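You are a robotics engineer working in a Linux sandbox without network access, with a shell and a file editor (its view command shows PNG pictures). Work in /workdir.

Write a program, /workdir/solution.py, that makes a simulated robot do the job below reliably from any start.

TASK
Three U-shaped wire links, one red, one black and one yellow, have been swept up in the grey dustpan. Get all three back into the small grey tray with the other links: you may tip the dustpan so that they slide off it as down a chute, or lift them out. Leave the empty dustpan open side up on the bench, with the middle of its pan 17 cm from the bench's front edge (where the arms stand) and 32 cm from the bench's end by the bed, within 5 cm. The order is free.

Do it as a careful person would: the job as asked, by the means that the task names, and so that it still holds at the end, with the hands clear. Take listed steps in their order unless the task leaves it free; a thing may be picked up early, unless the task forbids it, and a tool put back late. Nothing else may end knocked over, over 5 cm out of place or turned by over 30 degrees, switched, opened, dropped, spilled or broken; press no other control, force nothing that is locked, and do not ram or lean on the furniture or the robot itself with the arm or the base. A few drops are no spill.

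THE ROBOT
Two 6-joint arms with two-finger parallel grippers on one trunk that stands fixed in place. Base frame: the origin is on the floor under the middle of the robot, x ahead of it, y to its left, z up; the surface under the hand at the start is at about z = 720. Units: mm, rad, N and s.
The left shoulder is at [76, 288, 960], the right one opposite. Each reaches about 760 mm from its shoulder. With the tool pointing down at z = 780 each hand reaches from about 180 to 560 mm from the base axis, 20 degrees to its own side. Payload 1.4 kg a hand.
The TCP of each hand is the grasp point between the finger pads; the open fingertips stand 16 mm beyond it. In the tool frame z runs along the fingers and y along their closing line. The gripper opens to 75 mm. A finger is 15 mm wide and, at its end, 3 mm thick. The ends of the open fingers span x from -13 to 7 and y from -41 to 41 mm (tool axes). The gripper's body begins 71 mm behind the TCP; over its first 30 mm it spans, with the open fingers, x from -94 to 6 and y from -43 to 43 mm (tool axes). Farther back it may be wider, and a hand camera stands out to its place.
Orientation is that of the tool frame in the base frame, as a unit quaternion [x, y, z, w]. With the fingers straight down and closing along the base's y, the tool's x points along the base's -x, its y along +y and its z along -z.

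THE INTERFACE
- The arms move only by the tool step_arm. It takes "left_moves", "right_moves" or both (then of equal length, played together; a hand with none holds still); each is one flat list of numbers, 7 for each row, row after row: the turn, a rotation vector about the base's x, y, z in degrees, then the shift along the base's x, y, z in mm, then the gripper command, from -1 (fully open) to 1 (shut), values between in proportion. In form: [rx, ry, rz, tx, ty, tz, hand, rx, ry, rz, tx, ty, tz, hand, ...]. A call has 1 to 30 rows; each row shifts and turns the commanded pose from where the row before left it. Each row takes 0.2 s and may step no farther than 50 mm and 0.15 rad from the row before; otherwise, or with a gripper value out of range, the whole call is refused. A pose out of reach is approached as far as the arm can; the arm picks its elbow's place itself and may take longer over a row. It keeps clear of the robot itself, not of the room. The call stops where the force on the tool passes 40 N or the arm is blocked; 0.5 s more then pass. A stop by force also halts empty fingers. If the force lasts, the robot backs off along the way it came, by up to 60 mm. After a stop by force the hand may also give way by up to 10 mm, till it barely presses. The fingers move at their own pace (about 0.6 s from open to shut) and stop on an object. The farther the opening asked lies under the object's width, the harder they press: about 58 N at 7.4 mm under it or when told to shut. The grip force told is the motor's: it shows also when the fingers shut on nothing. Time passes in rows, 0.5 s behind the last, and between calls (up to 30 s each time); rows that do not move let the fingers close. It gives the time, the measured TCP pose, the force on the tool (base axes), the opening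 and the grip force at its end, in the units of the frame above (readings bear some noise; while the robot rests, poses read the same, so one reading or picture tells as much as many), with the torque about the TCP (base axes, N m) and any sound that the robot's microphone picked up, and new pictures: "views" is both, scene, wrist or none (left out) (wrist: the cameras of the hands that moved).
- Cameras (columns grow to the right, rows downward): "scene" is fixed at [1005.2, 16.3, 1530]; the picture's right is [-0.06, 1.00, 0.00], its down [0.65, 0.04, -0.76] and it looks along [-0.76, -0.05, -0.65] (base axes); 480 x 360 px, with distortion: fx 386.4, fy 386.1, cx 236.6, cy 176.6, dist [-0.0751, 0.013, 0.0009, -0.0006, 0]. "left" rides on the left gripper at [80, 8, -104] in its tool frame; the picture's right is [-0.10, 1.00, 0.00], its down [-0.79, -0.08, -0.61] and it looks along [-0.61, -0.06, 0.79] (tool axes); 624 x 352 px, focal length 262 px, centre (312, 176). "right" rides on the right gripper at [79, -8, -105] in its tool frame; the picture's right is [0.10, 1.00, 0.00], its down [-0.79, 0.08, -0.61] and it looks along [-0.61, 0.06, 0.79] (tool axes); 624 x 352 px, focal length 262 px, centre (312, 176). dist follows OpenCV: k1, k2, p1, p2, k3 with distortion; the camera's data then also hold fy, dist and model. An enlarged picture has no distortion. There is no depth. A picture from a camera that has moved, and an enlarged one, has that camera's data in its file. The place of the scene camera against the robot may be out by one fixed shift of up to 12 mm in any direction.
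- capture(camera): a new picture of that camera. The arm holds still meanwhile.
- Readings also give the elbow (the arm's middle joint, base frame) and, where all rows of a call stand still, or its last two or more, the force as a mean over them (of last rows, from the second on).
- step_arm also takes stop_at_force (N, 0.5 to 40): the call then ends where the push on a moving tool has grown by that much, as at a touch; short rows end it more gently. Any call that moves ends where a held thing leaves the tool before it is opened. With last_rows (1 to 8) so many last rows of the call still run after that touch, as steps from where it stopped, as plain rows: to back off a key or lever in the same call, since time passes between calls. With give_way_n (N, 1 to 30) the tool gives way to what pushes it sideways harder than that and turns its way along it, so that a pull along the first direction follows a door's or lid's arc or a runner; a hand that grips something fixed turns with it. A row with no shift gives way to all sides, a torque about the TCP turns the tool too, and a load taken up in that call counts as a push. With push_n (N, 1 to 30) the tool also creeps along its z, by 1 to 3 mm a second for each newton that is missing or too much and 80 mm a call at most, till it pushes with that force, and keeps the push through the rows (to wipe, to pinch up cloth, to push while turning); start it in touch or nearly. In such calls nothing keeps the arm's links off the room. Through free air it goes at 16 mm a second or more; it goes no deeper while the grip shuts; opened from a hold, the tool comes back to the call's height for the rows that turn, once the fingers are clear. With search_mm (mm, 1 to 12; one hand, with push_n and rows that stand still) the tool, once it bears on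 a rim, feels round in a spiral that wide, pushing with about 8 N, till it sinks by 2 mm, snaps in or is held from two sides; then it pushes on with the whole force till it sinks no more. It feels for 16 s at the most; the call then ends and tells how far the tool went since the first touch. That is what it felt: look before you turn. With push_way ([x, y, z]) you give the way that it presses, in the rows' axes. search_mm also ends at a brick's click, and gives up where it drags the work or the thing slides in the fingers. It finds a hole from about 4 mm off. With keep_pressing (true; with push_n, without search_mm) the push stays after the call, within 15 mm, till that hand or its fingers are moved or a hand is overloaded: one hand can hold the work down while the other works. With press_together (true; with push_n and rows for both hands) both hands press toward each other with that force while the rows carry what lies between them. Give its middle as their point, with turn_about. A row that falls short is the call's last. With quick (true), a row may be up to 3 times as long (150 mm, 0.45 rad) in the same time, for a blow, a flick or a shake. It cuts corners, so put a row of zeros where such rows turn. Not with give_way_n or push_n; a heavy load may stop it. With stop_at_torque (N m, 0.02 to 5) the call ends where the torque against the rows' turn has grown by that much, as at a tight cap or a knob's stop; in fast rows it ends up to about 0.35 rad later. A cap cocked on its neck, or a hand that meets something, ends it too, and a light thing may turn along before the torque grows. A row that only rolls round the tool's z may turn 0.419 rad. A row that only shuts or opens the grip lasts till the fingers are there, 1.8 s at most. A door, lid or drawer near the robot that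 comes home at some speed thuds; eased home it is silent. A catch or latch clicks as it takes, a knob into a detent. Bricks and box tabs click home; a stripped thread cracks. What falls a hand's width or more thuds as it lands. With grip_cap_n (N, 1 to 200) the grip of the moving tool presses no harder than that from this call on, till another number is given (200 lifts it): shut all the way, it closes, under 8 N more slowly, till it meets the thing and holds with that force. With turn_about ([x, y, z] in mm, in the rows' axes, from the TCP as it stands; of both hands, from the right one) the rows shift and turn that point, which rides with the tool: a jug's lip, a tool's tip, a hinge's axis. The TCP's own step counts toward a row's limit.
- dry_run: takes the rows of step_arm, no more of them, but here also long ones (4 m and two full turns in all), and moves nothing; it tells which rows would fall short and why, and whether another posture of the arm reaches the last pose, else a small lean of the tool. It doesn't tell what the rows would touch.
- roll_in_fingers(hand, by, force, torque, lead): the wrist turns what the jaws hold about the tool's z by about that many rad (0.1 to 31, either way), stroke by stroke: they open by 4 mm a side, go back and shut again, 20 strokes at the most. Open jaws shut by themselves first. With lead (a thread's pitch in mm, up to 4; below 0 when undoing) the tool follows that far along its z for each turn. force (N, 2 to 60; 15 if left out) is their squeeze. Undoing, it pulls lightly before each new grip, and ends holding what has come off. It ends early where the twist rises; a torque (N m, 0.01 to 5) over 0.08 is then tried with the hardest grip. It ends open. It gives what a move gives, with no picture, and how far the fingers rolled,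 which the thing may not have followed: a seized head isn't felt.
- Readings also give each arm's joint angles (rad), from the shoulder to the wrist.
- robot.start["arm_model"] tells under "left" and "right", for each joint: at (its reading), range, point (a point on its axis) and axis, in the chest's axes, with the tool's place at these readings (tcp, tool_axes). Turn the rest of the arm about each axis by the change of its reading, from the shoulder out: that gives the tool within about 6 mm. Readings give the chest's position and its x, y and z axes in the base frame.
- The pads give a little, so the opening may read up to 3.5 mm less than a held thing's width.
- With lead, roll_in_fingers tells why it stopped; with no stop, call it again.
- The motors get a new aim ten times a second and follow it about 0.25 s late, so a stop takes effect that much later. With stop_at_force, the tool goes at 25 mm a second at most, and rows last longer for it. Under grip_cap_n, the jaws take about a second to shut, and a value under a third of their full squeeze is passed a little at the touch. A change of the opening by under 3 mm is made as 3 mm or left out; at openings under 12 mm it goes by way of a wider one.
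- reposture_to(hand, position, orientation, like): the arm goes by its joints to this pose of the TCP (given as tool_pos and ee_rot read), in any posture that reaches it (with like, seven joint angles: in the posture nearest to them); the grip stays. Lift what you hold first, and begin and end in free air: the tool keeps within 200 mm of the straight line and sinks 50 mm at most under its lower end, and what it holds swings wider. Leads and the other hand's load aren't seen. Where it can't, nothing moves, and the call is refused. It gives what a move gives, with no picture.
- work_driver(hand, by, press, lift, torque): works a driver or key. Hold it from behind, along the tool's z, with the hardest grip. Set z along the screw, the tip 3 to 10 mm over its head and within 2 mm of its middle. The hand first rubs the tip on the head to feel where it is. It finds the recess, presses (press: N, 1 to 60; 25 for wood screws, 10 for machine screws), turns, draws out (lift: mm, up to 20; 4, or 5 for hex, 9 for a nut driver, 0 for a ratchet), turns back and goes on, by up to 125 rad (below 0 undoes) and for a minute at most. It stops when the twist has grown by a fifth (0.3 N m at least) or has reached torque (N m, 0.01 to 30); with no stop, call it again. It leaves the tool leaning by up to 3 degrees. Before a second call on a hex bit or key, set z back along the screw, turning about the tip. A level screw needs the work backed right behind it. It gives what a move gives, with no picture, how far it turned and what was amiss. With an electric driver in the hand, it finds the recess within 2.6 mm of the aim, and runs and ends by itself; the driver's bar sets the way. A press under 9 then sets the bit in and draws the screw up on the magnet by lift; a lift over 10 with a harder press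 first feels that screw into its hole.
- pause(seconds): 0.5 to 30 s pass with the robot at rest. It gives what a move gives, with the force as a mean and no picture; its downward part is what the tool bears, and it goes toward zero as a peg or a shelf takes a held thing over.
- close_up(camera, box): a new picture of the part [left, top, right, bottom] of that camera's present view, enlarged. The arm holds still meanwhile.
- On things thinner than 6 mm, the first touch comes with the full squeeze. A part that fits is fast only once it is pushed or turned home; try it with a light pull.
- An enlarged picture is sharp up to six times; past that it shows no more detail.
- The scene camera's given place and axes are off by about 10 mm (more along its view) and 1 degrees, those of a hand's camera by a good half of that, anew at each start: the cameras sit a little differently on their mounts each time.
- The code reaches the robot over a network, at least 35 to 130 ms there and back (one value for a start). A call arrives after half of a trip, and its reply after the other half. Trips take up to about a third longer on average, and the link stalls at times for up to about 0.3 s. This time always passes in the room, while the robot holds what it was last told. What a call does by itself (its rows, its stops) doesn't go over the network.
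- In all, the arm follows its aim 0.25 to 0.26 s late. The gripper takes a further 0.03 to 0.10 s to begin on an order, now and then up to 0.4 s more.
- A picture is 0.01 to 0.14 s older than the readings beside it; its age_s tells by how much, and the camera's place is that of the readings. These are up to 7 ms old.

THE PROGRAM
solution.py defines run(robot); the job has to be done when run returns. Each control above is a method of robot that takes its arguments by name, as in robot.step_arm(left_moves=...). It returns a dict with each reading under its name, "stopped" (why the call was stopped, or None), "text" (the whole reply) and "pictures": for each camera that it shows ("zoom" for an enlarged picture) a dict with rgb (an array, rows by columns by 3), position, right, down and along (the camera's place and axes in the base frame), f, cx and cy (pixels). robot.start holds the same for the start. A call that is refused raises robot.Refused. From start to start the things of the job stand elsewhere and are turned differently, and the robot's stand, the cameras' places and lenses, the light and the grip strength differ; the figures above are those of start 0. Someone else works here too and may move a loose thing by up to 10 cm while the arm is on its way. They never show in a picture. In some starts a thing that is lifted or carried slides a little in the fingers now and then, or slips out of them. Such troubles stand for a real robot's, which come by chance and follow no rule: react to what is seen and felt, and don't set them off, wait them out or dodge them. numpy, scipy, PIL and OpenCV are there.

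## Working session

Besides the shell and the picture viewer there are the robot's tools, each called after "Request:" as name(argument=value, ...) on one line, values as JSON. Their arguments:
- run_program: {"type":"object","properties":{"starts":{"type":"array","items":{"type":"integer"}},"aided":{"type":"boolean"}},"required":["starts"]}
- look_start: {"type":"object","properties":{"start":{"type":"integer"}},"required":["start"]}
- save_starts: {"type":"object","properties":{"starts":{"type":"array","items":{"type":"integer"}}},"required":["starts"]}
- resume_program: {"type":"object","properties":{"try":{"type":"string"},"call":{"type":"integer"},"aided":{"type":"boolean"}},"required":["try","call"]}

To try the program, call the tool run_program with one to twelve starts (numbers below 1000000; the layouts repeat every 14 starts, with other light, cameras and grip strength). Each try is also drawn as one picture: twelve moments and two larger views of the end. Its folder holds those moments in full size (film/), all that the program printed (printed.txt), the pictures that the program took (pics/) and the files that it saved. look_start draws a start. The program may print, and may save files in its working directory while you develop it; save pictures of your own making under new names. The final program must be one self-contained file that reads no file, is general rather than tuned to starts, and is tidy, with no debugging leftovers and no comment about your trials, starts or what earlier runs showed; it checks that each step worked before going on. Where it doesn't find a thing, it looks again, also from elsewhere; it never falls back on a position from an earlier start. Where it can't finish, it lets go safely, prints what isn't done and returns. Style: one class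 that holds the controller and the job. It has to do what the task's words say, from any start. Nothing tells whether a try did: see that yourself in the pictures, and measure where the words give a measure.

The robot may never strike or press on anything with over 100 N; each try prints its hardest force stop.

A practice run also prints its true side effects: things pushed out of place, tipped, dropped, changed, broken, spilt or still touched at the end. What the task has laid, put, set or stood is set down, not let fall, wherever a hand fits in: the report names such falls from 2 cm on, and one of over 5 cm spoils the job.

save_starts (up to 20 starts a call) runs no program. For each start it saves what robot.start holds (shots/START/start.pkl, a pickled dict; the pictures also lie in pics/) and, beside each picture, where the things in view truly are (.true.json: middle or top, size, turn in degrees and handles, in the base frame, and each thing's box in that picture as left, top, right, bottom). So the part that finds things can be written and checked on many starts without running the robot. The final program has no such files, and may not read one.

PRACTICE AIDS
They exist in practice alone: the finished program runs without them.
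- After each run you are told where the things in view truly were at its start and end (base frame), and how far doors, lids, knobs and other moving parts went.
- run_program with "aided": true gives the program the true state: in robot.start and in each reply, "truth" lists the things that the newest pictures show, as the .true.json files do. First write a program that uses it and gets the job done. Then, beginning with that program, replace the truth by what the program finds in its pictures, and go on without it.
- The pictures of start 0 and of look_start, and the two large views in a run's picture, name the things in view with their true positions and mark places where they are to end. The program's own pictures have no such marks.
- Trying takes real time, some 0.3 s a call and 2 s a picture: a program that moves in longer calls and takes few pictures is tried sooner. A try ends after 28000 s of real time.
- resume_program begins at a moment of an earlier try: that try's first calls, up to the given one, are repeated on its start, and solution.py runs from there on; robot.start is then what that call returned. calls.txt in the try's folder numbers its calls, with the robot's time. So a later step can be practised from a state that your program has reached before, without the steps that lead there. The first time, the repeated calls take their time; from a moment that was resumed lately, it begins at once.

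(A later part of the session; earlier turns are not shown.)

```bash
        last = self.links[colour] if self.links[colour] is not None else self.lost_at.get(colour)
        for middle in ([] if last is None else [to_base(last, np.zeros(3))]) + [between]:
            link, score = find_link(self.close_up(whole, middle, 150), colour, middle, 130, self.is_new)
            if score > 0.45:
                return link
        return None

    def is_new(self, points):
        """Which points lie apart from the links that were in the tray at first."""
        local = to_thing(self.things["tray"], points)
        free = np.ones((171, 121), bool)
        free[tuple((self.first_contents[:, :2] + [85, 60]).astype(int).T)] = False
        away = ndimage.map_coordinates(ndimage.distance_transform_edt(free), [local[..., 0] + 85, local[..., 1] + 60],
                                       order=0, cval=99)
        return away > 7

    def level(self, place):
        """The point under a place on whatever lies there."""
        point = np.r_[place[:2], BENCH_Z]
        on_pan = to_thing(self.things["pan"], point)
        if in_pan(on_pan):
            return point + UP * np.interp(on_pan[0], [PAN["lip"], PAN["front"]], [FLOOR, 0.5])
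        return point + UP * FLOOR * in_tray(to_thing(self.things["tray"], point))

    def is_home(self, colour):
        link = self.links[colour]
        return link is not None and in_tray(to_thing(self.things["tray"], to_base(link, [[15, 0, 0], [-15, 0, 0]])), 1).all()

    # ---- Planning

    def walls(self):
        """Points on top of the walls of pan and tray and of the handle."""
        pan = [strung(pan_rim(1)[::-1] + pan_rim(-1))]
        pan += [strung([[PAN["back"], y, 60], [-232, y, 64]]) for y in (-10, 10)]
        pan += [strung([[PAN["back"] + 14, s * PAN["side"], PAN["high"]] for s in (-1, 1)])]
        rim = [[x * (TRAY["end"] - 1), y * (TRAY["side"] - 1), TRAY["high"]]
               for x, y in ((1, 1), (-1, 1), (-1, -1), (1, -1), (1, 1))]
        return np.r_[to_base(self.things["pan"], np.concatenate(pan)), to_base(self.things["tray"], strung(rim))]

    def obstacles(self, colour):
        """All that the fingers should keep off while they handle this link."""
        shape = np.c_[np.r_[LINK, [[-16, 5], [-16, -5]]], np.full(len(LINK) + 2, FLOOR + 3)]
        others = [to_base(link, shape) for name, link in self.links.items() if name != colour and link is not None]
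        return np.concatenate([self.walls(), to_base(self.things["tray"], self.contents), *others])

    def choose_grasp(self, hand, colour, slack=0.0):
        """The cheapest way for this hand to take the link across its width: cost, place, yaw and opening."""
        link, obstacles = self.links[colour], self.obstacles(colour)
        place, options = self.level(to_base(link, [3, 0, 0])), []
        for yaw in (link[2], link[2] + np.pi):
            for gap, cost in ((PICK_GAP, 0), (29.0, 2), (23.0, 5)):
                room = finger_room(obstacles, place[None], np.array([yaw]), gap)[0]
                options.append((cost + self.strain(hand, place, yaw, slack) + max(0, 5 - room) * 2, place, yaw, gap))
        return min(options, key=lambda option: option[0])

    def spots(self, kind, colour):
        """Places and yaws at which a link may be set down in the tray or the pan, with costs for being cramped."""
        local = (lattice(np.arange(-60, 61, 6), np.arange(-36, 37, 6), FLOOR) if kind == "tray" else
                 lattice(np.arange(-50, 41, 10), np.arange(-80, 81, 10), FLOOR))
        places, yaws = to_base(self.things[kind], local.reshape(-1, 3)), np.radians(np.arange(0, 360, 15))
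        obstacles = self.obstacles(colour)
        gap = DROP_GAP if kind == "tray" else PICK_GAP
        room = np.concatenate([finger_room(obstacles, places, np.full(len(places), yaw), gap, 40) for yaw in yaws])
        cost = np.where(room > 1, np.maximum(15 - room, 0) ** 2 / 10, np.inf)
        return np.tile(places, (len(yaws), 1)), np.repeat(yaws, len(places)), cost

    def choose_spot(self, hand, kind, colour, slack=0.0):
        """The cheapest spot for this hand, in the tray or, within reach of the other hand, in the pan."""
        places, yaws, cost = self.spots(kind, colour)
        cost = cost + self.strain(hand, places, yaws, slack)
        cost += np.linalg.norm(places - self.level(self.links[colour]), axis=1) / 100
        if kind == "pan":
            other = HANDS[1 - HANDS.index(hand)]
            cost += np.minimum(self.strain(other, places, yaws, -8), self.strain(other, places, yaws + np.pi, -8))
        best = cost.argmin()
        return cost[best], places[best], yaws[best]

    def choose_transfer(self, colour):
        """Which hand takes the link, and whether to the tray or to a spot for the other hand."""
        for slack in (0.0, 14.0):
            options = [(self.choose_grasp(hand, colour, slack)[0] + self.choose_spot(hand, kind, colour, slack)[0] + extra,
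                        hand, kind) for hand in HANDS for kind, extra in (("tray", 0), ("pan", 10))]
            cost, hand, kind = min(options)
            if np.isfinite(cost):
                return hand, kind
        raise Setback(f"no hand reaches the {colour} link and a place for it")

    def route(self, start, goal):
        """The lowest way between two places, straight or over the pan's lip: its corners and its height."""
        walls, pan = self.walls(), self.things["pan"]
        ways = [[start, goal]] + [[start, to_base(pan, [x, y, 0]), goal] for x in (60, 110) for y in (-60, 0, 60)]
        options = []
        for way in ways:
            line = strung(np.array(way)[:, :2])
            near = np.linalg.norm(walls[:, None, :2] - line, axis=2).min(1) < 32
            z = walls[near, 2].max(initial=BENCH_Z + FLOOR) + 14
            options.append((max(z, BENCH_Z + TRAY["high"] + 14) + len(line) / 20, z, way[1:]))
        _, z, way = min(options, key=lambda option: option[0])
        return way, z

    # ---- The job

    def viewpoint(self, hand, place, yaw):
        """The nearest place to the given one, toward the arm's base, that the hand reaches with ease."""
        inward = np.r_[(self.arms[hand]["points"][0] - place)[:2], 0]
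        for part in np.arange(0, 0.3, 0.02):
            if np.isfinite(self.strain(hand, place + part * inward, yaw, 12)):
                return place + part * inward
        raise Setback(f"the {hand} hand can't look from {np.round(place)}")

    def nearest_thing(self, place):
        return min(self.things, key=lambda kind: np.linalg.norm(self.things[kind][:2] - place[:2]))

    def sight_link(self, hand, colour, view, radius):
        """Looks for the link in a hand's view, round its last known place."""
        for _ in range(2):
            middle = self.level(self.links[colour])
            link, score = find_link(view, colour, middle, radius, self.is_new)
            if score < 0.4:
                return False
            self.links[colour] = link
            if abs(self.level(link)[2] - middle[2]) < 1:
                break
        return True

    def pick(self, hand, colour):
        """Takes the link from above, looking from two heights on the way down."""
        if self.mount[hand] is None:
            self.calibrate(hand)
        _, place, yaw, gap = self.choose_grasp(hand, colour, 14)
        self.opening[hand] = PICK_GAP
        ahead = np.array([np.cos(yaw), np.sin(yaw), 0])
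        self.move(hand, self.viewpoint(hand, place + 105 * UP, yaw), yaw, step=32)
        view, _ = self.locate(hand, self.nearest_thing(place))
        if not self.sight_link(hand, colour, view, 130):
            raise Setback(f"the {hand} hand doesn't see the {colour} link")
        for _ in range(4):
            cost, place, yaw, gap = self.choose_grasp(hand, colour, 18)
            if not np.isfinite(cost):
                raise Setback(f"the {colour} link is out of the {hand} hand's reach")
            above = place + 30 * UP
            self.opening[hand] = gap
            self.fly(hand, above, yaw)
            view, _ = self.locate(hand, self.nearest_thing(place))
            if not self.sight_link(hand, colour, view, 60):
                raise Setback(f"the {hand} hand has lost sight of the {colour} link")
            _, place, new_yaw, gap = self.choose_grasp(hand, colour, 18)
            if np.linalg.norm((self.tip(hand)[0] - place)[:2]) < 10 and abs(wrap(new_yaw - yaw)) < 0.2:
                break
        self.settle(hand, place + 9 * UP, new_yaw)
        for press in (5, 9, 13):
            self.move(hand, place - press * UP, new_yaw, step=5, touching=True)
            if self.tip(hand)[0][2] > place[2] - press + 3:
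                break
        self.grip(hand, 0.0, 16.0)
        if not 7 < self.gap(hand) < 20:
            raise Setback(f"the {hand} hand has missed the {colour} link")
        self.holding[hand] = 0.0

    def fly(self, hand, place, yaw):
        """Goes to a low place; where walls stand in the way, it goes over them and straight down."""
        start = self.tip(hand)[0]
        line, walls = strung([start, place]), self.walls()
        near = np.linalg.norm(walls[:, None, :2] - line[:, :2], axis=2) < 45
        if (near & (walls[:, None, 2] + 8 > line[:, 2])).any():
            z = walls[near.any(1), 2].max() + 14
            if start[2] < z:
                self.rise(hand, z)
            self.move(hand, np.r_[place[:2], z], yaw)
        self.move(hand, place, yaw, step=20)

    def check_hold(self, hand, colour):
        self.links[colour] = np.r_[self.tip(hand)[0][:2], self.links[colour][2]]
        if self.gap(hand) < 6:
            self.holding[hand] = None
            raise Setback(f"the {colour} link has slipped out of the {hand} hand")

    def carry(self, hand, colour, place, yaw):
        """Carries the link, no higher than it must, to above a place."""
        way, z = self.route(self.tip(hand)[0], place)
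        try:
            if abs(self.tip(hand)[0][2] - z) > 4:
                self.rise(hand, z, step=8)
            for corner in way[:-1]:
                self.move(hand, np.r_[corner[:2], z], step=18)
            self.move(hand, np.r_[place[:2], z], yaw, step=18)
        finally:
            self.check_hold(hand, colour)

    def put(self, hand, colour, kind):
        """Sets the held link down on a free spot in the tray or the pan."""
        for _ in range(4):
            cost, place, yaw = self.choose_spot(hand, kind, colour, 14)
            if not np.isfinite(cost):
                raise Setback(f"the {hand} hand reaches no free spot in the {kind}")
            self.carry(hand, colour, place, yaw)
            before = self.things[kind]
            _, found = self.locate(hand, kind)
            self.check_hold(hand, colour)
            if found and self.things[kind] is before:
                break
            if not found:
                self.carry(hand, colour, self.viewpoint(hand, self.level(self.things[kind]), yaw), yaw)
                if not self.locate(hand, kind)[1]:
                    raise Setback(f"the {hand} hand doesn't see the {kind}")
        else:
            raise Setback(f"the {kind} isn't where it was seen")
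        self.settle(hand, np.r_[place[:2], self.tip(hand)[0][2]], yaw, within=3.5)
        self.move(hand, place + 1.5 * UP, yaw, step=8, touching=True)
        self.check_hold(hand, colour)
        self.grip(hand, DROP_GAP)
        self.holding[hand] = None

    def let_go(self, hand):
        """Sets down what the hand may still hold, opens it and takes it away."""
        if self.holding[hand] is not None and self.gap(hand) > 6:
            self.move(hand, self.level(self.tip(hand)[0]) + self.holding[hand] * UP, step=8, touching=True)
        if self.opening[hand] == 0:
            self.grip(hand, max(DROP_GAP, self.gap(hand) + 12))
        self.holding[hand] = None
        self.park(hand)

    def pan_goal(self):
        """Where the pan is to stand, square to the bench."""
        yaw = self.things["pan"][2]
        return np.r_[to_base(self.corner, [*GOAL, 0])[:2], yaw - wrap(yaw - self.corner[2], np.pi / 2)]

    def pan_error(self):
        return np.linalg.norm((self.pan_goal() - self.things["pan"])[:2])

    def move_pan(self):
        """Takes the dustpan by its handle and carries it, just off the bench, to its place."""
        def grasp(pose, flip):
            return to_base(pose, HANDLE["hold"] - TIP[2] * UP), pose[2] + flip

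        cost, hand, flip = min((sum(self.strain(hand, *grasp(pose, flip), 14) for pose in (self.things["pan"], self.pan_goal()))
                                + flip, hand, flip) for hand in HANDS for flip in (0, np.pi))
        if not np.isfinite(cost):
            raise Setback("no hand reaches the dustpan's handle")
        if self.mount[hand] is None:
            self.calibrate(hand)
        self.opening[hand] = 58.0
        for _ in range(3):
            before = self.things["pan"]
            place, yaw = grasp(before, flip)
            self.move(hand, self.viewpoint(hand, place + 100 * UP, yaw), yaw, step=32)
            if not self.locate(hand, "pan")[1]:
                raise Setback(f"the {hand} hand doesn't see the dustpan")
            if self.things["pan"] is before:
                break
        self.settle(hand, place + 42 * UP, yaw, within=4)
        self.locate(hand, "pan")
        if self.things["pan"] is not before:
            raise Setback("the dustpan has been moved")
        self.settle(hand, place, yaw, within=3.5, step=12)
        self.grip(hand, 0.0, 35.0)
        if not 16 < self.gap(hand) < 30:
            raise Setback(f"the {hand} hand has missed the dustpan's handle")
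        self.holding[hand] = place[2] - BENCH_Z
        goal, yaw = grasp(self.pan_goal(), flip)
        self.move(hand, place + 7 * UP, step=5, touching=True)
        self.move(hand, goal + 7 * UP, yaw, step=12, touching=True)
        self.move(hand, goal, yaw, step=5, touching=True)
        self.grip(hand, 58.0)
        self.holding[hand] = None

    def left_to_do(self):
        undone = [f"the {colour} link isn't in the tray" for colour in COLOURS if not self.is_home(colour)]
        if self.corner is None or self.pan_error() > 15:
            undone.append("the dustpan isn't in its place")
        return undone

    def next_step(self):
        away = [colour for colour in COLOURS if not self.is_home(colour) and self.links[colour] is not None]
        if away:
            colour = away[0]
            hand, kind = self.choose_transfer(colour)
            print(f"{hand} hand: {colour} link to the {kind}")
            self.pick(hand, colour)
            self.put(hand, colour, kind)
        elif self.corner is not None and self.pan_error() > 15:
            self.move_pan()
        else:
            raise Setback("something isn't found")

    def run(self):
        for _ in range(14):
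            try:
                for hand in HANDS:
                    self.let_go(hand)
                self.survey()
                if not self.left_to_do():
                    print("Done: the three links lie in the tray and the dustpan stands in its place.")
                    return
                self.next_step()
            except Setback as setback:
                print(f"Setback: {setback}.")
        print("Not done: " + "; ".join(self.left_to_do()) + ".")


def run(robot):
    LinkReturner(robot).run()
E
cat > t5.py <<'E'
import pickle,time,json,sys,glob
from core import *
from sheet import *
from t1 import truth
np.set_printoptions(suppress=True,linewidth=200,precision=1)
for i in sorted(int(x.split('/')[-1]) for x in glob.glob('../shots/*')):
    d=pickle.load(open(f'../shots/{i}/start.pkl','rb')); v=make_view(d['pictures']['scene']); T,pan,tray=truth(i)
    t0=time.time();o=[]
    places = lattice(np.arange(120, 600, 8.0), np.arange(-560, 620, 8.0), BENCH_Z).reshape(-1, 3)
    for kind,tr,per in(('pan',pan,2*np.pi),('tray',tray,np.pi)):
        r=best_fit(v,kind,likely_poses(v,kind,places,np.arange(0,per,0.075),3),v['eye'],1e-5,8)
        if r is None: o+=[kind,None]; continue
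        places=places[~in_pan(to_thing(r['pose'],places),-30)]
        m=to_base(r['pose'],np.zeros(3));ray=m-r['change'][2]*UP-v['eye'];pl=v['eye']+ray*(720-v['eye'][2])/ray[2]
        e=np.r_[pl[:2],r['pose'][2]]-tr;e[2]=np.degrees(wrap(e[2],per)); o+=[kind,e,round(r['share'],2)]
    c=find_corner(v); b=T['bench front']['top']
    print(i,*o,'goal err',None if c is None else to_base(c,[170,320,0])[:2]-[b[0]+40,b[1]-230],round(time.time()-t0,1))
E
python3 t5.py
```

```text
0 pan [-1.  27.5 -0.3] 1.0 tray [-3.6 36.8 -0. ] 1.0 goal err [-9.  19.2] 1.9
1 pan [-5.1  6.9  0.7] 0.98 tray [-10.1   6.3   0.7] 1.0 goal err [-5.8  3.6] 2.1
2 pan [-13.5 -27.7   0.6] 0.88 tray [-18.4 -27.4   0.1] 1.0 goal err [-17.5 -36.4] 1.3
3 pan [10.1 11.9 -0.8] 1.0 tray [11.1 12.3 -0.4] 1.0 goal err [ 7.3 11.1] 1.7
4 pan [ -1.5 -18.1   1.3] 1.0 tray [ -9.4 -21.5   0.8] 1.0 goal err [ -1.2 -19.2] 1.7
5 pan [ 10.5 -13.8  -0.2] 1.0 tray [  4.4 -13.5  -0.6] 1.0 goal err [  6.  -21.5] 1.7
6 pan [-24.9 -18.4   0.3] 1.0 tray [-27.2 -19.   -0.1] 1.0 goal err [-29.  -25.2] 2.3
7 pan [-5.  13.4 -0.4] 1.0 tray [-5.2  9.2 -0.6] 1.0 goal err [-4.  16.3] 1.9
8 pan [33.1 -4.3 -0.7] 1.0 tray [36.6 -5.8  0.1] 1.0 goal err [33.4 -7.1] 2.1
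9 pan [  0.8 -13.9   0.8] 1.0 tray [ -6.1 -18.4   1.8] 1.0 goal err [  2.7 -14.4] 1.7
10 pan [-1.3 -7.2  0.2] 0.98 tray [-4.  -7.8  0.1] 1.0 goal err [ -5.7 -12.2] 2.1
11 pan [-10.4 -13.9   0.9] 1.0 tray [-17.6 -12.3   0.4] 1.0 goal err [-16.1 -24.1] 2.0
12 pan [-7.8 -8.9 -0.7] 1.0 tray [-6.1 -7.9 -0.3] 1.0 goal err [-10.  -14.2] 2.1
13 pan [-0.2 -7.5  0.5] 1.0 tray [ -1.8 -10.    0.4] 1.0 goal err [ -1.5 -13.9] 2.2
```

```bash
cd /workdir; ls; ls dev runs; wc -l dev/core.py; cat dev/core.py
```

```text
dev
pics
runs
shots
solution.py
start0
dev:
an1.py
core.py
ctl.py
kin.py
o1.py
sheet.py
t1.py
t2.py
t3.py
t4.py
t5.py
vis.py
xbase.py

runs:
002_start0
003_start0
004_start1
004_start10
004_start2
004_start7
005_start1
005_start10
005_start2
005_start7
955 dev/core.py
"""Lifts the red, black and yellow links out of the dustpan into the tray, then puts the dustpan in its place.

The scene camera gives the plan of the bench; all places are kept in its frame. Near a thing, a hand's camera fits
that thing's outline and so finds where the fingertips truly are. Links travel low, with the hand upright. Where no
hand reaches both link and tray, one hand sets the link down within reach of the other. Units: mm, rad, N.
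"""
import cv2
import numpy as np
from scipy import ndimage
from scipy.spatial.transform import Rotation

HANDS = ("right", "left")
COLOURS = ("yellow", "black", "red")
UP = np.array([0.0, 0.0, 1.0])
BENCH_Z = 720.0
TRIM_WIDTH = 18.0  # the light strip round the bench
GOAL = np.array([170.0, 320.0])  # the pan's middle from the front edge and from the end by the bed

# Things in their own frames: origin on the bench under the middle, x toward the pan's lip or along the tray.
PAN = dict(back=-107.0, knee=-56.0, lip=64.5, nose=100.0, front=110.5, side=122.5, high=52.0, low=5.5, sill=5.0)
HANDLE = dict(root=np.array([-135.0, 0, 47]), butt=np.array([-215.0, 0, 54]), hold=np.array([-165.0, 0, 49.5]),
              radius=11.6)
TRAY = dict(end=85.0, side=60.0, high=22.0, taper=0.8)
FLOOR = 3.5  # of the pan and of the tray
# The middle line of a link's insulation, from one copper end round the bend, which lies toward +x.
HALF_LINK = np.array([[-6.5, 5.3], [-2, 5.4], [3, 6.3], [8.3, 6.7], [11.7, 5.8], [14.1, 3.4], [15, 0]])
LINK = np.r_[HALF_LINK, HALF_LINK[-2::-1] * [1, -1]]

JOINTS = [0, 1, 3, 4, 5, 6]  # the readings that belong to real joints
FRICTION_LAG = np.array([4, 12, 9, 6, 3, 6]) * 1e-3  # how far each joint trails its aim
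TIP = np.array([-1.0, 0, 16])  # the middle of the fingers' ends, tool axes
TIP_CORNER = np.array([6.0, 1.5, 16])  # the corner of a shut finger that its camera sees, tool axes
FULL_GAP, PICK_GAP, DROP_GAP = 75.0, 36.0, 25.0
PARK = dict(right=np.array([230.0, -320, 960]), left=np.array([230.0, 320, 960]))


class Setback(Exception):
    """A step did not work out; the job goes on from a fresh look at the bench."""


def rot(vector):
    return cv2.Rodrigues(np.asarray(vector, float))[0]


def rotvec(matrix):
    return Rotation.from_matrix(matrix).as_rotvec()


def wrap(angle, period=2 * np.pi):
    return (angle + period / 2) % period - period / 2


def upright(yaw):
    """The tool pointing down, with its camera looking along yaw."""
    return rot(yaw * UP) @ np.diag([-1.0, 1, -1])


def lattice(xs, ys, z=0.0):
    return np.stack(np.meshgrid(xs, ys, [z], indexing="ij"), -1)[:, :, 0]


def to_base(pose, points):
    """The places of points on a thing that stands at pose = (x, y, yaw)."""
    return np.asarray(points, float) @ rot(pose[2] * UP).T + [pose[0], pose[1], BENCH_Z]


def to_thing(pose, points):
    return (np.asarray(points, float) - [pose[0], pose[1], BENCH_Z]) @ rot(pose[2] * UP)


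def strung(corners, spacing=5.0):
    """Points along a chain of straight lines."""
    corners = np.asarray(corners, float)
    return np.concatenate([np.linspace(a, b, int(np.linalg.norm(b - a) / spacing) + 2)
                           for a, b in zip(corners, corners[1:])])


def make_view(picture):
    """A picture without distortion, with its camera and the mask of the pixels that may be used."""
    rgb = np.asarray(picture["rgb"]).astype(np.float32)
    f, cx, cy = picture["f"], picture["cx"], picture["cy"]
    usable = np.ones(rgb.shape[:2], np.float32)
    if picture.get("dist") is not None:
        lens = np.array([[f, 0, cx], [0, picture.get("fy", f), cy], [0, 0, 1.0]])
        ideal = np.array([[f, 0, cx], [0, f, cy], [0, 0, 1.0]])
        rgb, usable = (cv2.undistort(im, lens, np.asarray(picture["dist"], float), None, ideal) for im in (rgb, usable))
    axes = Rotation.from_matrix([picture["right"], picture["down"], picture["along"]]).as_matrix()
    return dict(rgb=rgb, usable=usable, eye=np.array(picture["position"], float), axes=axes, f=f,
                centre=np.array([cx, cy]) - 0.5)


def project(view, points):
    local = (np.asarray(points, float) - view["eye"]) @ view["axes"].T
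    return view["centre"] + view["f"] * local[..., :2] / np.maximum(local[..., 2:], 1.0)


def sample(image, pixels):
    grid = np.clip(pixels, -1e4, 1e4).astype(np.float32).reshape(-1, pixels.shape[-2], 2)
    found = cv2.remap(image, grid, None, cv2.INTER_LINEAR, borderValue=0)
    return found.reshape(pixels.shape[:-1] + image.shape[2:])


def lay_out(view, points):
    """The colours at a grid of points, and which of these are in view."""
    pixels = project(view, points)
    return sample(view["rgb"], pixels), sample(view["usable"], pixels) > 0.99


def moved(view, change, pivot):
    """The view with its camera tilted about the pivot by change[:2] and raised by change[2]."""
    turn = rot([change[0], change[1], 0])
    return dict(view, eye=pivot + turn @ (view["eye"] - pivot) + change[2] * UP, axes=view["axes"] @ turn.T)


def hide_fingers(view, tip, turn, gap):
    """Strikes the gripper from the mask of a hand's view."""
    for s in (-1, 1):
        corners = [(x, s * (gap / 2 + y), z) for xs, ys, z in (((-9, 7), (0, 3), 16), ((-60, 4), (0, 25), -65))
                   for x in xs for y in ys]
        hull = cv2.convexHull(np.round(project(view, tip + (corners - TIP) @ turn.T)).astype(np.int32))
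        cv2.fillConvexPoly(view["usable"], hull, 0)
        cv2.polylines(view["usable"], [hull], True, 0, 7)
    view["usable"][int(0.78 * len(view["usable"])):] = 0


def finger_corners(first, second, row):
    """The four fingertips, from left to right, in two pictures that differ only in the gripper's opening."""
    change = np.linalg.norm(cv2.GaussianBlur(first - second, (0, 0), 0.8), axis=2)[:row + 40]
    level = max(12.0, 0.3 * np.percentile(change[row + 15:], 85))
    labels, count = ndimage.label(ndimage.binary_opening(change > level, np.ones((2, 2))))
    corners = []
    for label in range(1, count + 1):
        rows, columns = np.nonzero(labels == label)
        if len(rows) > 100 and rows.max() == len(change) - 1:
            corners.append((columns[rows <= rows.min() + 2].mean(), rows.min()))
    return np.array(sorted(corners)) if len(corners) == 4 else None


def outline(kind, eye, spacing):
    """Points on those edges of the pan or tray that show from eye (the thing's frame): places, tangents, the ways
    into the greyer side, and their sort: 0 for grey against the bench, 1 for the lip's front, 2 for its back."""
    lines = []

    def wall(outward, top, foot):
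        outward = np.array(outward, float)
        faces_eye = (eye - foot[0]) @ outward > 0
        corners = foot if faces_eye else top
        lines.extend((a, b, (UP if faces_eye else -UP) - outward, 0) for a, b in zip(corners, corners[1:]))

    for s in (-1, 1):
        if kind == "tray":
            levels = [(TRAY["end"] - d, TRAY["side"] - d, z) for d, z in ((0, TRAY["high"]), (TRAY["taper"], 0))]
            wall([0, s, 0], *[[(10 - x, s * y, z), (x - 10, s * y, z)] for x, y, z in levels])
            wall([s, 0, 0], *[[(s * x, 10 - y, z), (s * x, y - 10, z)] for x, y, z in levels])
        else:
            y = s * PAN["side"]
            wall([0, s, 0], pan_rim(s), [(PAN["back"], y, 0), (PAN["nose"], y, 0)])
            wall([-1, 0, 0], *[[(PAN["back"], s * 30, z), (PAN["back"], y, z)] for z in (PAN["high"], 0)])
            across = np.cross(HANDLE["butt"] - HANDLE["root"], eye - HANDLE["root"])
            across *= s * HANDLE["radius"] / np.linalg.norm(across)
            lines.append((HANDLE["root"] + across, HANDLE["butt"] + across, -across, 0))
            lines.append(((PAN["front"], 0, 0.5), (PAN["front"], s * 115, 0.5), -np.eye(3)[0], 1))
            lines.append(((PAN["lip"], 0, PAN["sill"]), (PAN["lip"], s * 108, PAN["sill"]), -np.eye(3)[0], 2))
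    rows = []
    for a, b, inward, sort in lines:
        along = np.subtract(b, a)
        length = np.linalg.norm(along)
        count = max(2, round(length / spacing))
        rows += [np.r_[a + along * (i + 0.5) / count, along / length, inward / np.linalg.norm(inward), sort]
                 for i in range(count)]
    rows = np.array(rows)
    return rows[:, :3], rows[:, 3:6], rows[:, 6:9], rows[:, 9].astype(int)


def pan_rim(side):
    return [(PAN[x], side * PAN["side"], PAN[z]) for x, z in (("back", "high"), ("knee", "high"), ("nose", "low"))]


def likely_poses(view, kind, places, yaws, count):
    """Those few distinct poses, out of the given places and yaws, at which the thing's outline suits the picture."""
    red, green, blue = np.moveaxis(cv2.GaussianBlur(view["rgb"], (0, 0), 1.2) + 6, -1, 0)
    warm, tint = (red - blue) / (red + blue), 1.5 * (2 * green - red - blue) / (2 * green + red + blue)
    grey = np.clip(2.2 - np.hypot(warm + 0.01, tint) / 0.06, 0, 1)
    maps = np.dstack([grey, warm, np.log(red + green + blue), view["usable"]])
    places = places.reshape(-1, 1, 3)
    middle = sample(maps, project(view, places + lattice([-15, 15], [-15, 15], FLOOR).reshape(-1, 3)))
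    places = places[(middle[..., 3] * (1 - middle[..., 0])).mean(1) < 0.55]
    if not len(places):
        return []
    scores = []
    for yaw in yaws:
        points, _, inward, sort = outline(kind, to_thing((*places.mean((0, 1))[:2], yaw), view["eye"]), 20)
        inner, outer = (sample(maps, project(view, places + (points + s * inward) @ rot(yaw * UP).T)) for s in (7, -7))
        warmer, darker = (outer[..., 1] - inner[..., 1]) / 0.12, (inner[..., 2] - outer[..., 2]) / 0.6
        step = np.clip(np.choose(sort, [np.maximum(np.abs(warmer), 0.6 * darker), warmer, darker]), -1, 1)
        step = np.where(sort == 1, 0.7 * step, inner[..., 0] * (step + 0.5) - 0.5) - 0.25
        scores.append((step * (inner[..., 3] * outer[..., 3] > 0.99)).sum(1))
    scores, poses = np.array(scores), []
    while len(poses) < count and scores.max() > 0:
        turn, place = np.unravel_index(scores.argmax(), scores.shape)
        poses.append(np.r_[places[place, 0, :2], yaws[turn]])
        scores[np.ix_(np.abs(wrap(yaws - yaws[turn])) < 0.2,
                      np.linalg.norm(places - places[place], axis=2)[:, 0] < 14)] = 0
    return poses


def fit_edges(view, kind, pose, pivot, tilt_doubt, height_doubt):
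    """Refines a thing's pose on the picture's edges, and with it the camera's tilt about the pivot and its height."""
    rgb = cv2.GaussianBlur(view["rgb"], (0, 0), 0.8)
    state = np.r_[pose, 0, 0, 0]
    prior, doubt = state.copy(), np.r_[60, 60, 0.5, tilt_doubt, tilt_doubt, height_doubt]
    nudges = np.diag([0.1, 0.1, 1e-3, 1e-3, 1e-3, 0.1])
    contrasts = np.array([[-0.8, 0, 1], [-1.1, 0, 1], [0.2, 0.2, 0.2]])
    scale = view["f"] / np.linalg.norm(view["eye"] - to_base(pose, np.zeros(3)))

    def pixels(state, points):
        return project(moved(view, state[3:], pivot), to_base(state, points))

    for reach in np.maximum(scale * np.array([12, 10, 8, 6, 4, 3, 2.5]), 3):
        points, tangents, inward, sort = outline(kind, to_thing(state, moved(view, state[3:], pivot)["eye"]), 5)
        at = pixels(state, points)
        normal = (pixels(state, points + tangents) - at)[:, ::-1] * [1, -1]
        normal /= np.linalg.norm(normal, axis=1, keepdims=True) + 1e-9
        normal *= np.sign((normal * (pixels(state, points + inward) - at)).sum(1))[:, None]
        offsets = np.arange(-np.ceil(reach) - 1, np.ceil(reach) + 1.1, 0.25)
        strip = at[:, None] + offsets[:, None] * normal[:, None]
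        usable = sample(view["usable"], strip) > 0.99
        seen = usable[:, len(offsets) // 2 - 8:len(offsets) // 2 + 9].all(1)
        profile = np.einsum("nkc,nc->nk", sample(rgb, strip), contrasts[sort])
        rise, offsets = (profile[:, 8:] - profile[:, :-8]) * usable[:, 8:] * usable[:, :-8], offsets[4:-4]
        peak = (rise * (1 - 0.4 * (offsets / reach) ** 2)).argmax(1)
        found = seen & (rise[np.arange(len(peak)), peak] > 4) & (peak > 0) & (peak < len(offsets) - 1)
        if found.sum() < 15:
            return None
        edge, normal, points = (at + offsets[peak, None] * normal)[found], normal[found], points[found]
        for _ in range(4):
            at = pixels(state, points)
            miss = ((edge - at) * normal).sum(1)
            slopes = np.array([((pixels(state + n, points) - at) * normal).sum(1) / n.sum() for n in nudges]).T
            weight = 0.2 / (1 + (miss / (0.35 * reach)) ** 2) ** 2
            firmness = slopes.T * weight @ slopes + np.diag(doubt ** -2.0)
            state = state + np.linalg.solve(firmness, slopes.T * weight @ miss + (prior - state) / doubt ** 2)
    hits = (np.abs(miss) < max(1.5, 1.5 * scale)).sum()
    return dict(pose=state[:3], change=state[3:], share=hits / seen.sum(),
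                merit=2 * hits - seen.sum() - np.sum(((state - prior) / doubt) ** 2),
                spread=np.sqrt(np.diag(np.linalg.inv(firmness))))


def best_fit(view, kind, poses, pivot, tilt_doubt, height_doubt):
    fits = [fit_edges(view, kind, pose, pivot, tilt_doubt, height_doubt) for pose in poses]
    return max((fit for fit in fits if fit and fit["share"] > 0.65), key=lambda fit: fit["merit"], default=None)


def find_corner(view):
    """The bench's corner between the front edge and the end by the bed, as a pose with x across the bench."""
    def strip(turn, across, along, axis):
        points = to_base((0, 0, turn), lattice(*((across, along) if axis == 0 else (along, across))))
        rgb, usable = (np.moveaxis(a, axis, 0) for a in lay_out(view, points))
        red = ndimage.uniform_filter(np.log(rgb[..., 0] + 8), 3)
        ridge = np.clip(red[7:-7] - np.maximum(red[:-14], red[14:]), -0.05, 0.15) / 0.15
        wooden = (rgb[..., 0] > 1.15 * rgb[..., 2]) & (rgb[..., 0] < 2.6 * rgb[..., 2])
        score = ndimage.uniform_filter1d((ridge * (usable[:-14] & usable[14:] & wooden[7:-7])).mean(1), 3)
        return score.max(), across[7 + score.argmax()]

    (front_score, front), turn = max((strip(t, np.arange(40, 360, 2.5), np.arange(-520, 520, 5), 0), t)
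                                     for t in np.arange(-0.35, 0.35, 0.007))
    (end_score, end), slant = max((strip(turn + t, np.arange(-850, -250, 2.5), front + np.arange(20, 330, 5), 1), t)
                                  for t in np.arange(-0.042, 0.043, 0.014))
    if min(front_score, end_score) < 0.25:
        return None
    end += (front + GOAL[0]) * slant
    return np.r_[to_base((0, 0, turn), [front - TRIM_WIDTH / 2, end - TRIM_WIDTH / 2, 0])[:2], turn]


def thin_marks(rgb, colour):
    """How much each pixel of a layout at 1 mm stands out as wire of that colour, from 0 to 1."""
    red, green, blue = np.moveaxis(rgb + 8, -1, 0)
< truncated lines 312-692 >
... link
        return None

    def is_new(self, points):
        """Which points lie apart from the links that were in the tray at first."""
        local = to_thing(self.things["tray"], points)
        free = np.ones((171, 121), bool)
        free[tuple((self.first_contents[:, :2] + [85, 60]).astype(int).T)] = False
        away = ndimage.map_coordinates(ndimage.distance_transform_edt(free), [local[..., 0] + 85, local[..., 1] + 60],
                                       order=0, cval=99)
        return away > 7

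    def level(self, place):
        """The point under a place on whatever lies there."""
        point = np.r_[place[:2], BENCH_Z]
        on_pan = to_thing(self.things["pan"], point)
        if in_pan(on_pan):
            return point + UP * np.interp(on_pan[0], [PAN["lip"], PAN["front"]], [FLOOR, 0.5])
        return point + UP * FLOOR * in_tray(to_thing(self.things["tray"], point))

    def is_home(self, colour):
        link = self.links[colour]
        return link is not None and in_tray(to_thing(self.things["tray"], to_base(link, [[15, 0, 0], [-15, 0, 0]])), 1).all()

    # ---- Planning

    def walls(self):
        """Points on top of the walls of pan and tray and of the handle."""
        pan = [strung(pan_rim(1)[::-1] + pan_rim(-1))]
        pan += [strung([[PAN["back"], y, 60], [-232, y, 64]]) for y in (-10, 10)]
        pan += [strung([[PAN["back"] + 14, s * PAN["side"], PAN["high"]] for s in (-1, 1)])]
        rim = [[x * (TRAY["end"] - 1), y * (TRAY["side"] - 1), TRAY["high"]]
               for x, y in ((1, 1), (-1, 1), (-1, -1), (1, -1), (1, 1))]
        return np.r_[to_base(self.things["pan"], np.concatenate(pan)), to_base(self.things["tray"], strung(rim))]

    def obstacles(self, colour):
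        """All that the fingers should keep off while they handle this link."""
        shape = np.c_[np.r_[LINK, [[-16, 5], [-16, -5]]], np.full(len(LINK) + 2, FLOOR + 3)]
        others = [to_base(link, shape) for name, link in self.links.items() if name != colour and link is not None]
        return np.concatenate([self.walls(), to_base(self.things["tray"], self.contents), *others])

    def choose_grasp(self, hand, colour, slack=0.0):
        """The cheapest way for this hand to take the link across its width: cost, place, yaw and opening."""
        link, obstacles = self.links[colour], self.obstacles(colour)
        place, options = self.level(to_base(link, [3, 0, 0])), []
        for yaw in (link[2], link[2] + np.pi):
            for gap, cost in ((PICK_GAP, 0), (29.0, 2), (23.0, 5)):
                room = finger_room(obstacles, place[None], np.array([yaw]), gap)[0]
                options.append((cost + self.strain(hand, place, yaw, slack) + max(0, 5 - room) * 2, place, yaw, gap))
        return min(options, key=lambda option: option[0])

    def spots(self, kind, colour):
        """Places and yaws at which a link may be set down in the tray or the pan, with costs for being cramped."""
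        local = (lattice(np.arange(-60, 61, 6), np.arange(-36, 37, 6), FLOOR) if kind == "tray" else
                 lattice(np.arange(-50, 41, 10), np.arange(-80, 81, 10), FLOOR))
        places, yaws = to_base(self.things[kind], local.reshape(-1, 3)), np.radians(np.arange(0, 360, 15))
        obstacles = self.obstacles(colour)
        gap = DROP_GAP if kind == "tray" else PICK_GAP
        room = np.concatenate([finger_room(obstacles, places, np.full(len(places), yaw), gap, 40) for yaw in yaws])
        cost = np.where(room > 1, np.maximum(15 - room, 0) ** 2 / 10, np.inf)
        return np.tile(places, (len(yaws), 1)), np.repeat(yaws, len(places)), cost

    def choose_spot(self, hand, kind, colour, slack=0.0):
        """The cheapest spot for this hand, in the tray or, within reach of the other hand, in the pan."""
        places, yaws, cost = self.spots(kind, colour)
        cost = cost + self.strain(hand, places, yaws, slack)
        cost += np.linalg.norm(places - self.level(self.links[colour]), axis=1) / 100
        if kind == "pan":
            other = HANDS[1 - HANDS.index(hand)]
            cost += np.minimum(self.strain(other, places, yaws, -8), self.strain(other, places, yaws + np.pi, -8))
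        best = cost.argmin()
        return cost[best], places[best], yaws[best]

    def choose_transfer(self, colour):
        """Which hand takes the link, and whether to the tray or to a spot for the other hand."""
        for slack in (0.0, 14.0):
            options = [(self.choose_grasp(hand, colour, slack)[0] + self.choose_spot(hand, kind, colour, slack)[0] + extra,
                        hand, kind) for hand in HANDS for kind, extra in (("tray", 0), ("pan", 10))]
            cost, hand, kind = min(options)
            if np.isfinite(cost):
                return hand, kind
        raise Setback(f"no hand reaches the {colour} link and a place for it")

    def route(self, start, goal):
        """The lowest way between two places, straight or over the pan's lip: its corners and its height."""
        walls, pan = self.walls(), self.things["pan"]
        ways = [[start, goal]] + [[start, to_base(pan, [x, y, 0]), goal] for x in (60, 110) for y in (-60, 0, 60)]
        options = []
        for way in ways:
            line = strung(np.array(way)[:, :2])
            near = np.linalg.norm(walls[:, None, :2] - line, axis=2).min(1) < 32
            z = walls[near, 2].max(initial=BENCH_Z + FLOOR) + 14
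            options.append((max(z, BENCH_Z + TRAY["high"] + 14) + len(line) / 20, z, way[1:]))
        _, z, way = min(options, key=lambda option: option[0])
        return way, z

    # ---- The job

    def viewpoint(self, hand, place, yaw):
        """The nearest place to the given one, toward the arm's base, that the hand reaches with ease."""
        inward = np.r_[(self.arms[hand]["points"][0] - place)[:2], 0]
        for part in np.arange(0, 0.3, 0.02):
            if np.isfinite(self.strain(hand, place + part * inward, yaw, 12)):
                return place + part * inward
        raise Setback(f"the {hand} hand can't look from {np.round(place)}")

    def nearest_thing(self, place):
        return min(self.things, key=lambda kind: np.linalg.norm(self.things[kind][:2] - place[:2]))

    def sight_link(self, hand, colour, view, radius):
        """Looks for the link in a hand's view, round its last known place."""
        for _ in range(2):
            middle = self.level(self.links[colour])
            link, score = find_link(view, colour, middle, radius, self.is_new)
            if score < 0.4:
                return False
            self.links[colour] = link
            if abs(self.level(link)[2] - middle[2]) < 1:
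                break
        return True

    def pick(self, hand, colour):
        """Takes the link from above, looking from two heights on the way down."""
        if self.mount[hand] is None:
            self.calibrate(hand)
        _, place, yaw, gap = self.choose_grasp(hand, colour, 14)
        self.opening[hand] = PICK_GAP
        ahead = np.array([np.cos(yaw), np.sin(yaw), 0])
        self.move(hand, self.viewpoint(hand, place + 105 * UP, yaw), yaw, step=32)
        view, _ = self.locate(hand, self.nearest_thing(place))
        if not self.sight_link(hand, colour, view, 130):
            raise Setback(f"the {hand} hand doesn't see the {colour} link")
        for _ in range(4):
            cost, place, yaw, gap = self.choose_grasp(hand, colour, 18)
            if not np.isfinite(cost):
                raise Setback(f"the {colour} link is out of the {hand} hand's reach")
            above = place + 30 * UP
            self.opening[hand] = gap
            self.fly(hand, above, yaw)
            view, _ = self.locate(hand, self.nearest_thing(place))
            if not self.sight_link(hand, colour, view, 60):
                raise Setback(f"the {hand} hand has lost sight of the {colour} link")
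            _, place, new_yaw, gap = self.choose_grasp(hand, colour, 18)
            if np.linalg.norm((self.tip(hand)[0] - place)[:2]) < 10 and abs(wrap(new_yaw - yaw)) < 0.2:
                break
        self.settle(hand, place + 9 * UP, new_yaw)
        for press in (5, 9, 13):
            self.move(hand, place - press * UP, new_yaw, step=5, touching=True)
            if self.tip(hand)[0][2] > place[2] - press + 3:
                break
        self.grip(hand, 0.0, 16.0)
        if not 7 < self.gap(hand) < 20:
            raise Setback(f"the {hand} hand has missed the {colour} link")
        self.holding[hand] = 0.0

    def fly(self, hand, place, yaw):
        """Goes to a low place; where walls stand in the way, it goes over them and straight down."""
        start = self.tip(hand)[0]
        line, walls = strung([start, place]), self.walls()
        near = np.linalg.norm(walls[:, None, :2] - line[:, :2], axis=2) < 45
        if (near & (walls[:, None, 2] + 8 > line[:, 2])).any():
            z = walls[near.any(1), 2].max() + 14
            if start[2] < z:
                self.rise(hand, z)
            self.move(hand, np.r_[place[:2], z], yaw)
        self.move(hand, place, yaw, step=20)

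    def check_hold(self, hand, colour):
        self.links[colour] = np.r_[self.tip(hand)[0][:2], self.links[colour][2]]
        if self.gap(hand) < 6:
            self.holding[hand] = None
            raise Setback(f"the {colour} link has slipped out of the {hand} hand")

    def carry(self, hand, colour, place, yaw):
        """Carries the link, no higher than it must, to above a place."""
        way, z = self.route(self.tip(hand)[0], place)
        try:
            if abs(self.tip(hand)[0][2] - z) > 4:
                self.rise(hand, z, step=8)
            for corner in way[:-1]:
                self.move(hand, np.r_[corner[:2], z], step=18)
            self.move(hand, np.r_[place[:2], z], yaw, step=18)
        finally:
            self.check_hold(hand, colour)

    def put(self, hand, colour, kind):
        """Sets the held link down on a free spot in the tray or the pan."""
        for _ in range(4):
            cost, place, yaw = self.choose_spot(hand, kind, colour, 14)
            if not np.isfinite(cost):
                raise Setback(f"the {hand} hand reaches no free spot in the {kind}")
            self.carry(hand, colour, place, yaw)
            before = self.things[kind]
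            _, found = self.locate(hand, kind)
            self.check_hold(hand, colour)
            if found and self.things[kind] is before:
                break
            if not found:
                self.carry(hand, colour, self.viewpoint(hand, self.level(self.things[kind]), yaw), yaw)
                if not self.locate(hand, kind)[1]:
                    raise Setback(f"the {hand} hand doesn't see the {kind}")
        else:
            raise Setback(f"the {kind} isn't where it was seen")
        self.settle(hand, np.r_[place[:2], self.tip(hand)[0][2]], yaw, within=3.5)
        self.move(hand, place + 1.5 * UP, yaw, step=8, touching=True)
        self.check_hold(hand, colour)
        self.grip(hand, DROP_GAP)
        self.holding[hand] = None

    def let_go(self, hand):
        """Sets down what the hand may still hold, opens it and takes it away."""
        if self.holding[hand] is not None and self.gap(hand) > 6:
            self.move(hand, self.level(self.tip(hand)[0]) + self.holding[hand] * UP, step=8, touching=True)
        if self.opening[hand] == 0:
            self.grip(hand, max(DROP_GAP, self.gap(hand) + 12))
        self.holding[hand] = None
        self.park(hand)

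    def pan_goal(self):
        """Where the pan is to stand, square to the bench."""
        yaw = self.things["pan"][2]
        return np.r_[to_base(self.corner, [*GOAL, 0])[:2], yaw - wrap(yaw - self.corner[2], np.pi / 2)]

    def pan_error(self):
        return np.linalg.norm((self.pan_goal() - self.things["pan"])[:2])

    def move_pan(self):
        """Takes the dustpan by its handle and carries it, just off the bench, to its place."""
        def grasp(pose, flip):
            return to_base(pose, HANDLE["hold"] - TIP[2] * UP), pose[2] + flip

        cost, hand, flip = min((sum(self.strain(hand, *grasp(pose, flip), 14) for pose in (self.things["pan"], self.pan_goal()))
                                + flip, hand, flip) for hand in HANDS for flip in (0, np.pi))
        if not np.isfinite(cost):
            raise Setback("no hand reaches the dustpan's handle")
        if self.mount[hand] is None:
            self.calibrate(hand)
        self.opening[hand] = 58.0
        for _ in range(3):
            before = self.things["pan"]
            place, yaw = grasp(before, flip)
            self.move(hand, self.viewpoint(hand, place + 100 * UP, yaw), yaw, step=32)
            if not self.locate(hand, "pan")[1]:
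                raise Setback(f"the {hand} hand doesn't see the dustpan")
            if self.things["pan"] is before:
                break
        self.settle(hand, place + 42 * UP, yaw, within=4)
        self.locate(hand, "pan")
        if self.things["pan"] is not before:
            raise Setback("the dustpan has been moved")
        self.settle(hand, place, yaw, within=3.5, step=12)
        self.grip(hand, 0.0, 35.0)
        if not 16 < self.gap(hand) < 30:
            raise Setback(f"the {hand} hand has missed the dustpan's handle")
        self.holding[hand] = place[2] - BENCH_Z
        goal, yaw = grasp(self.pan_goal(), flip)
        self.move(hand, place + 7 * UP, step=5, touching=True)
        self.move(hand, goal + 7 * UP, yaw, step=12, touching=True)
        self.move(hand, goal, yaw, step=5, touching=True)
        self.grip(hand, 58.0)
        self.holding[hand] = None

    def left_to_do(self):
        undone = [f"the {colour} link isn't in the tray" for colour in COLOURS if not self.is_home(colour)]
        if self.corner is None or self.pan_error() > 15:
            undone.append("the dustpan isn't in its place")
        return undone

    def next_step(self):
        away = [colour for colour in COLOURS if not self.is_home(colour) and self.links[colour] is not None]
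        if away:
            colour = away[0]
            hand, kind = self.choose_transfer(colour)
            print(f"{hand} hand: {colour} link to the {kind}")
            self.pick(hand, colour)
            self.put(hand, colour, kind)
        elif self.corner is not None and self.pan_error() > 15:
            self.move_pan()
        else:
            raise Setback("something isn't found")

    def run(self):
        for _ in range(14):
            try:
                for hand in HANDS:
                    self.let_go(hand)
                self.survey()
                if not self.left_to_do():
                    print("Done: the three links lie in the tray and the dustpan stands in its place.")
                    return
                self.next_step()
            except Setback as setback:
                print(f"Setback: {setback}.")
        print("Not done: " + "; ".join(self.left_to_do()) + ".")


def run(robot):
    LinkReturner(robot).run()
```

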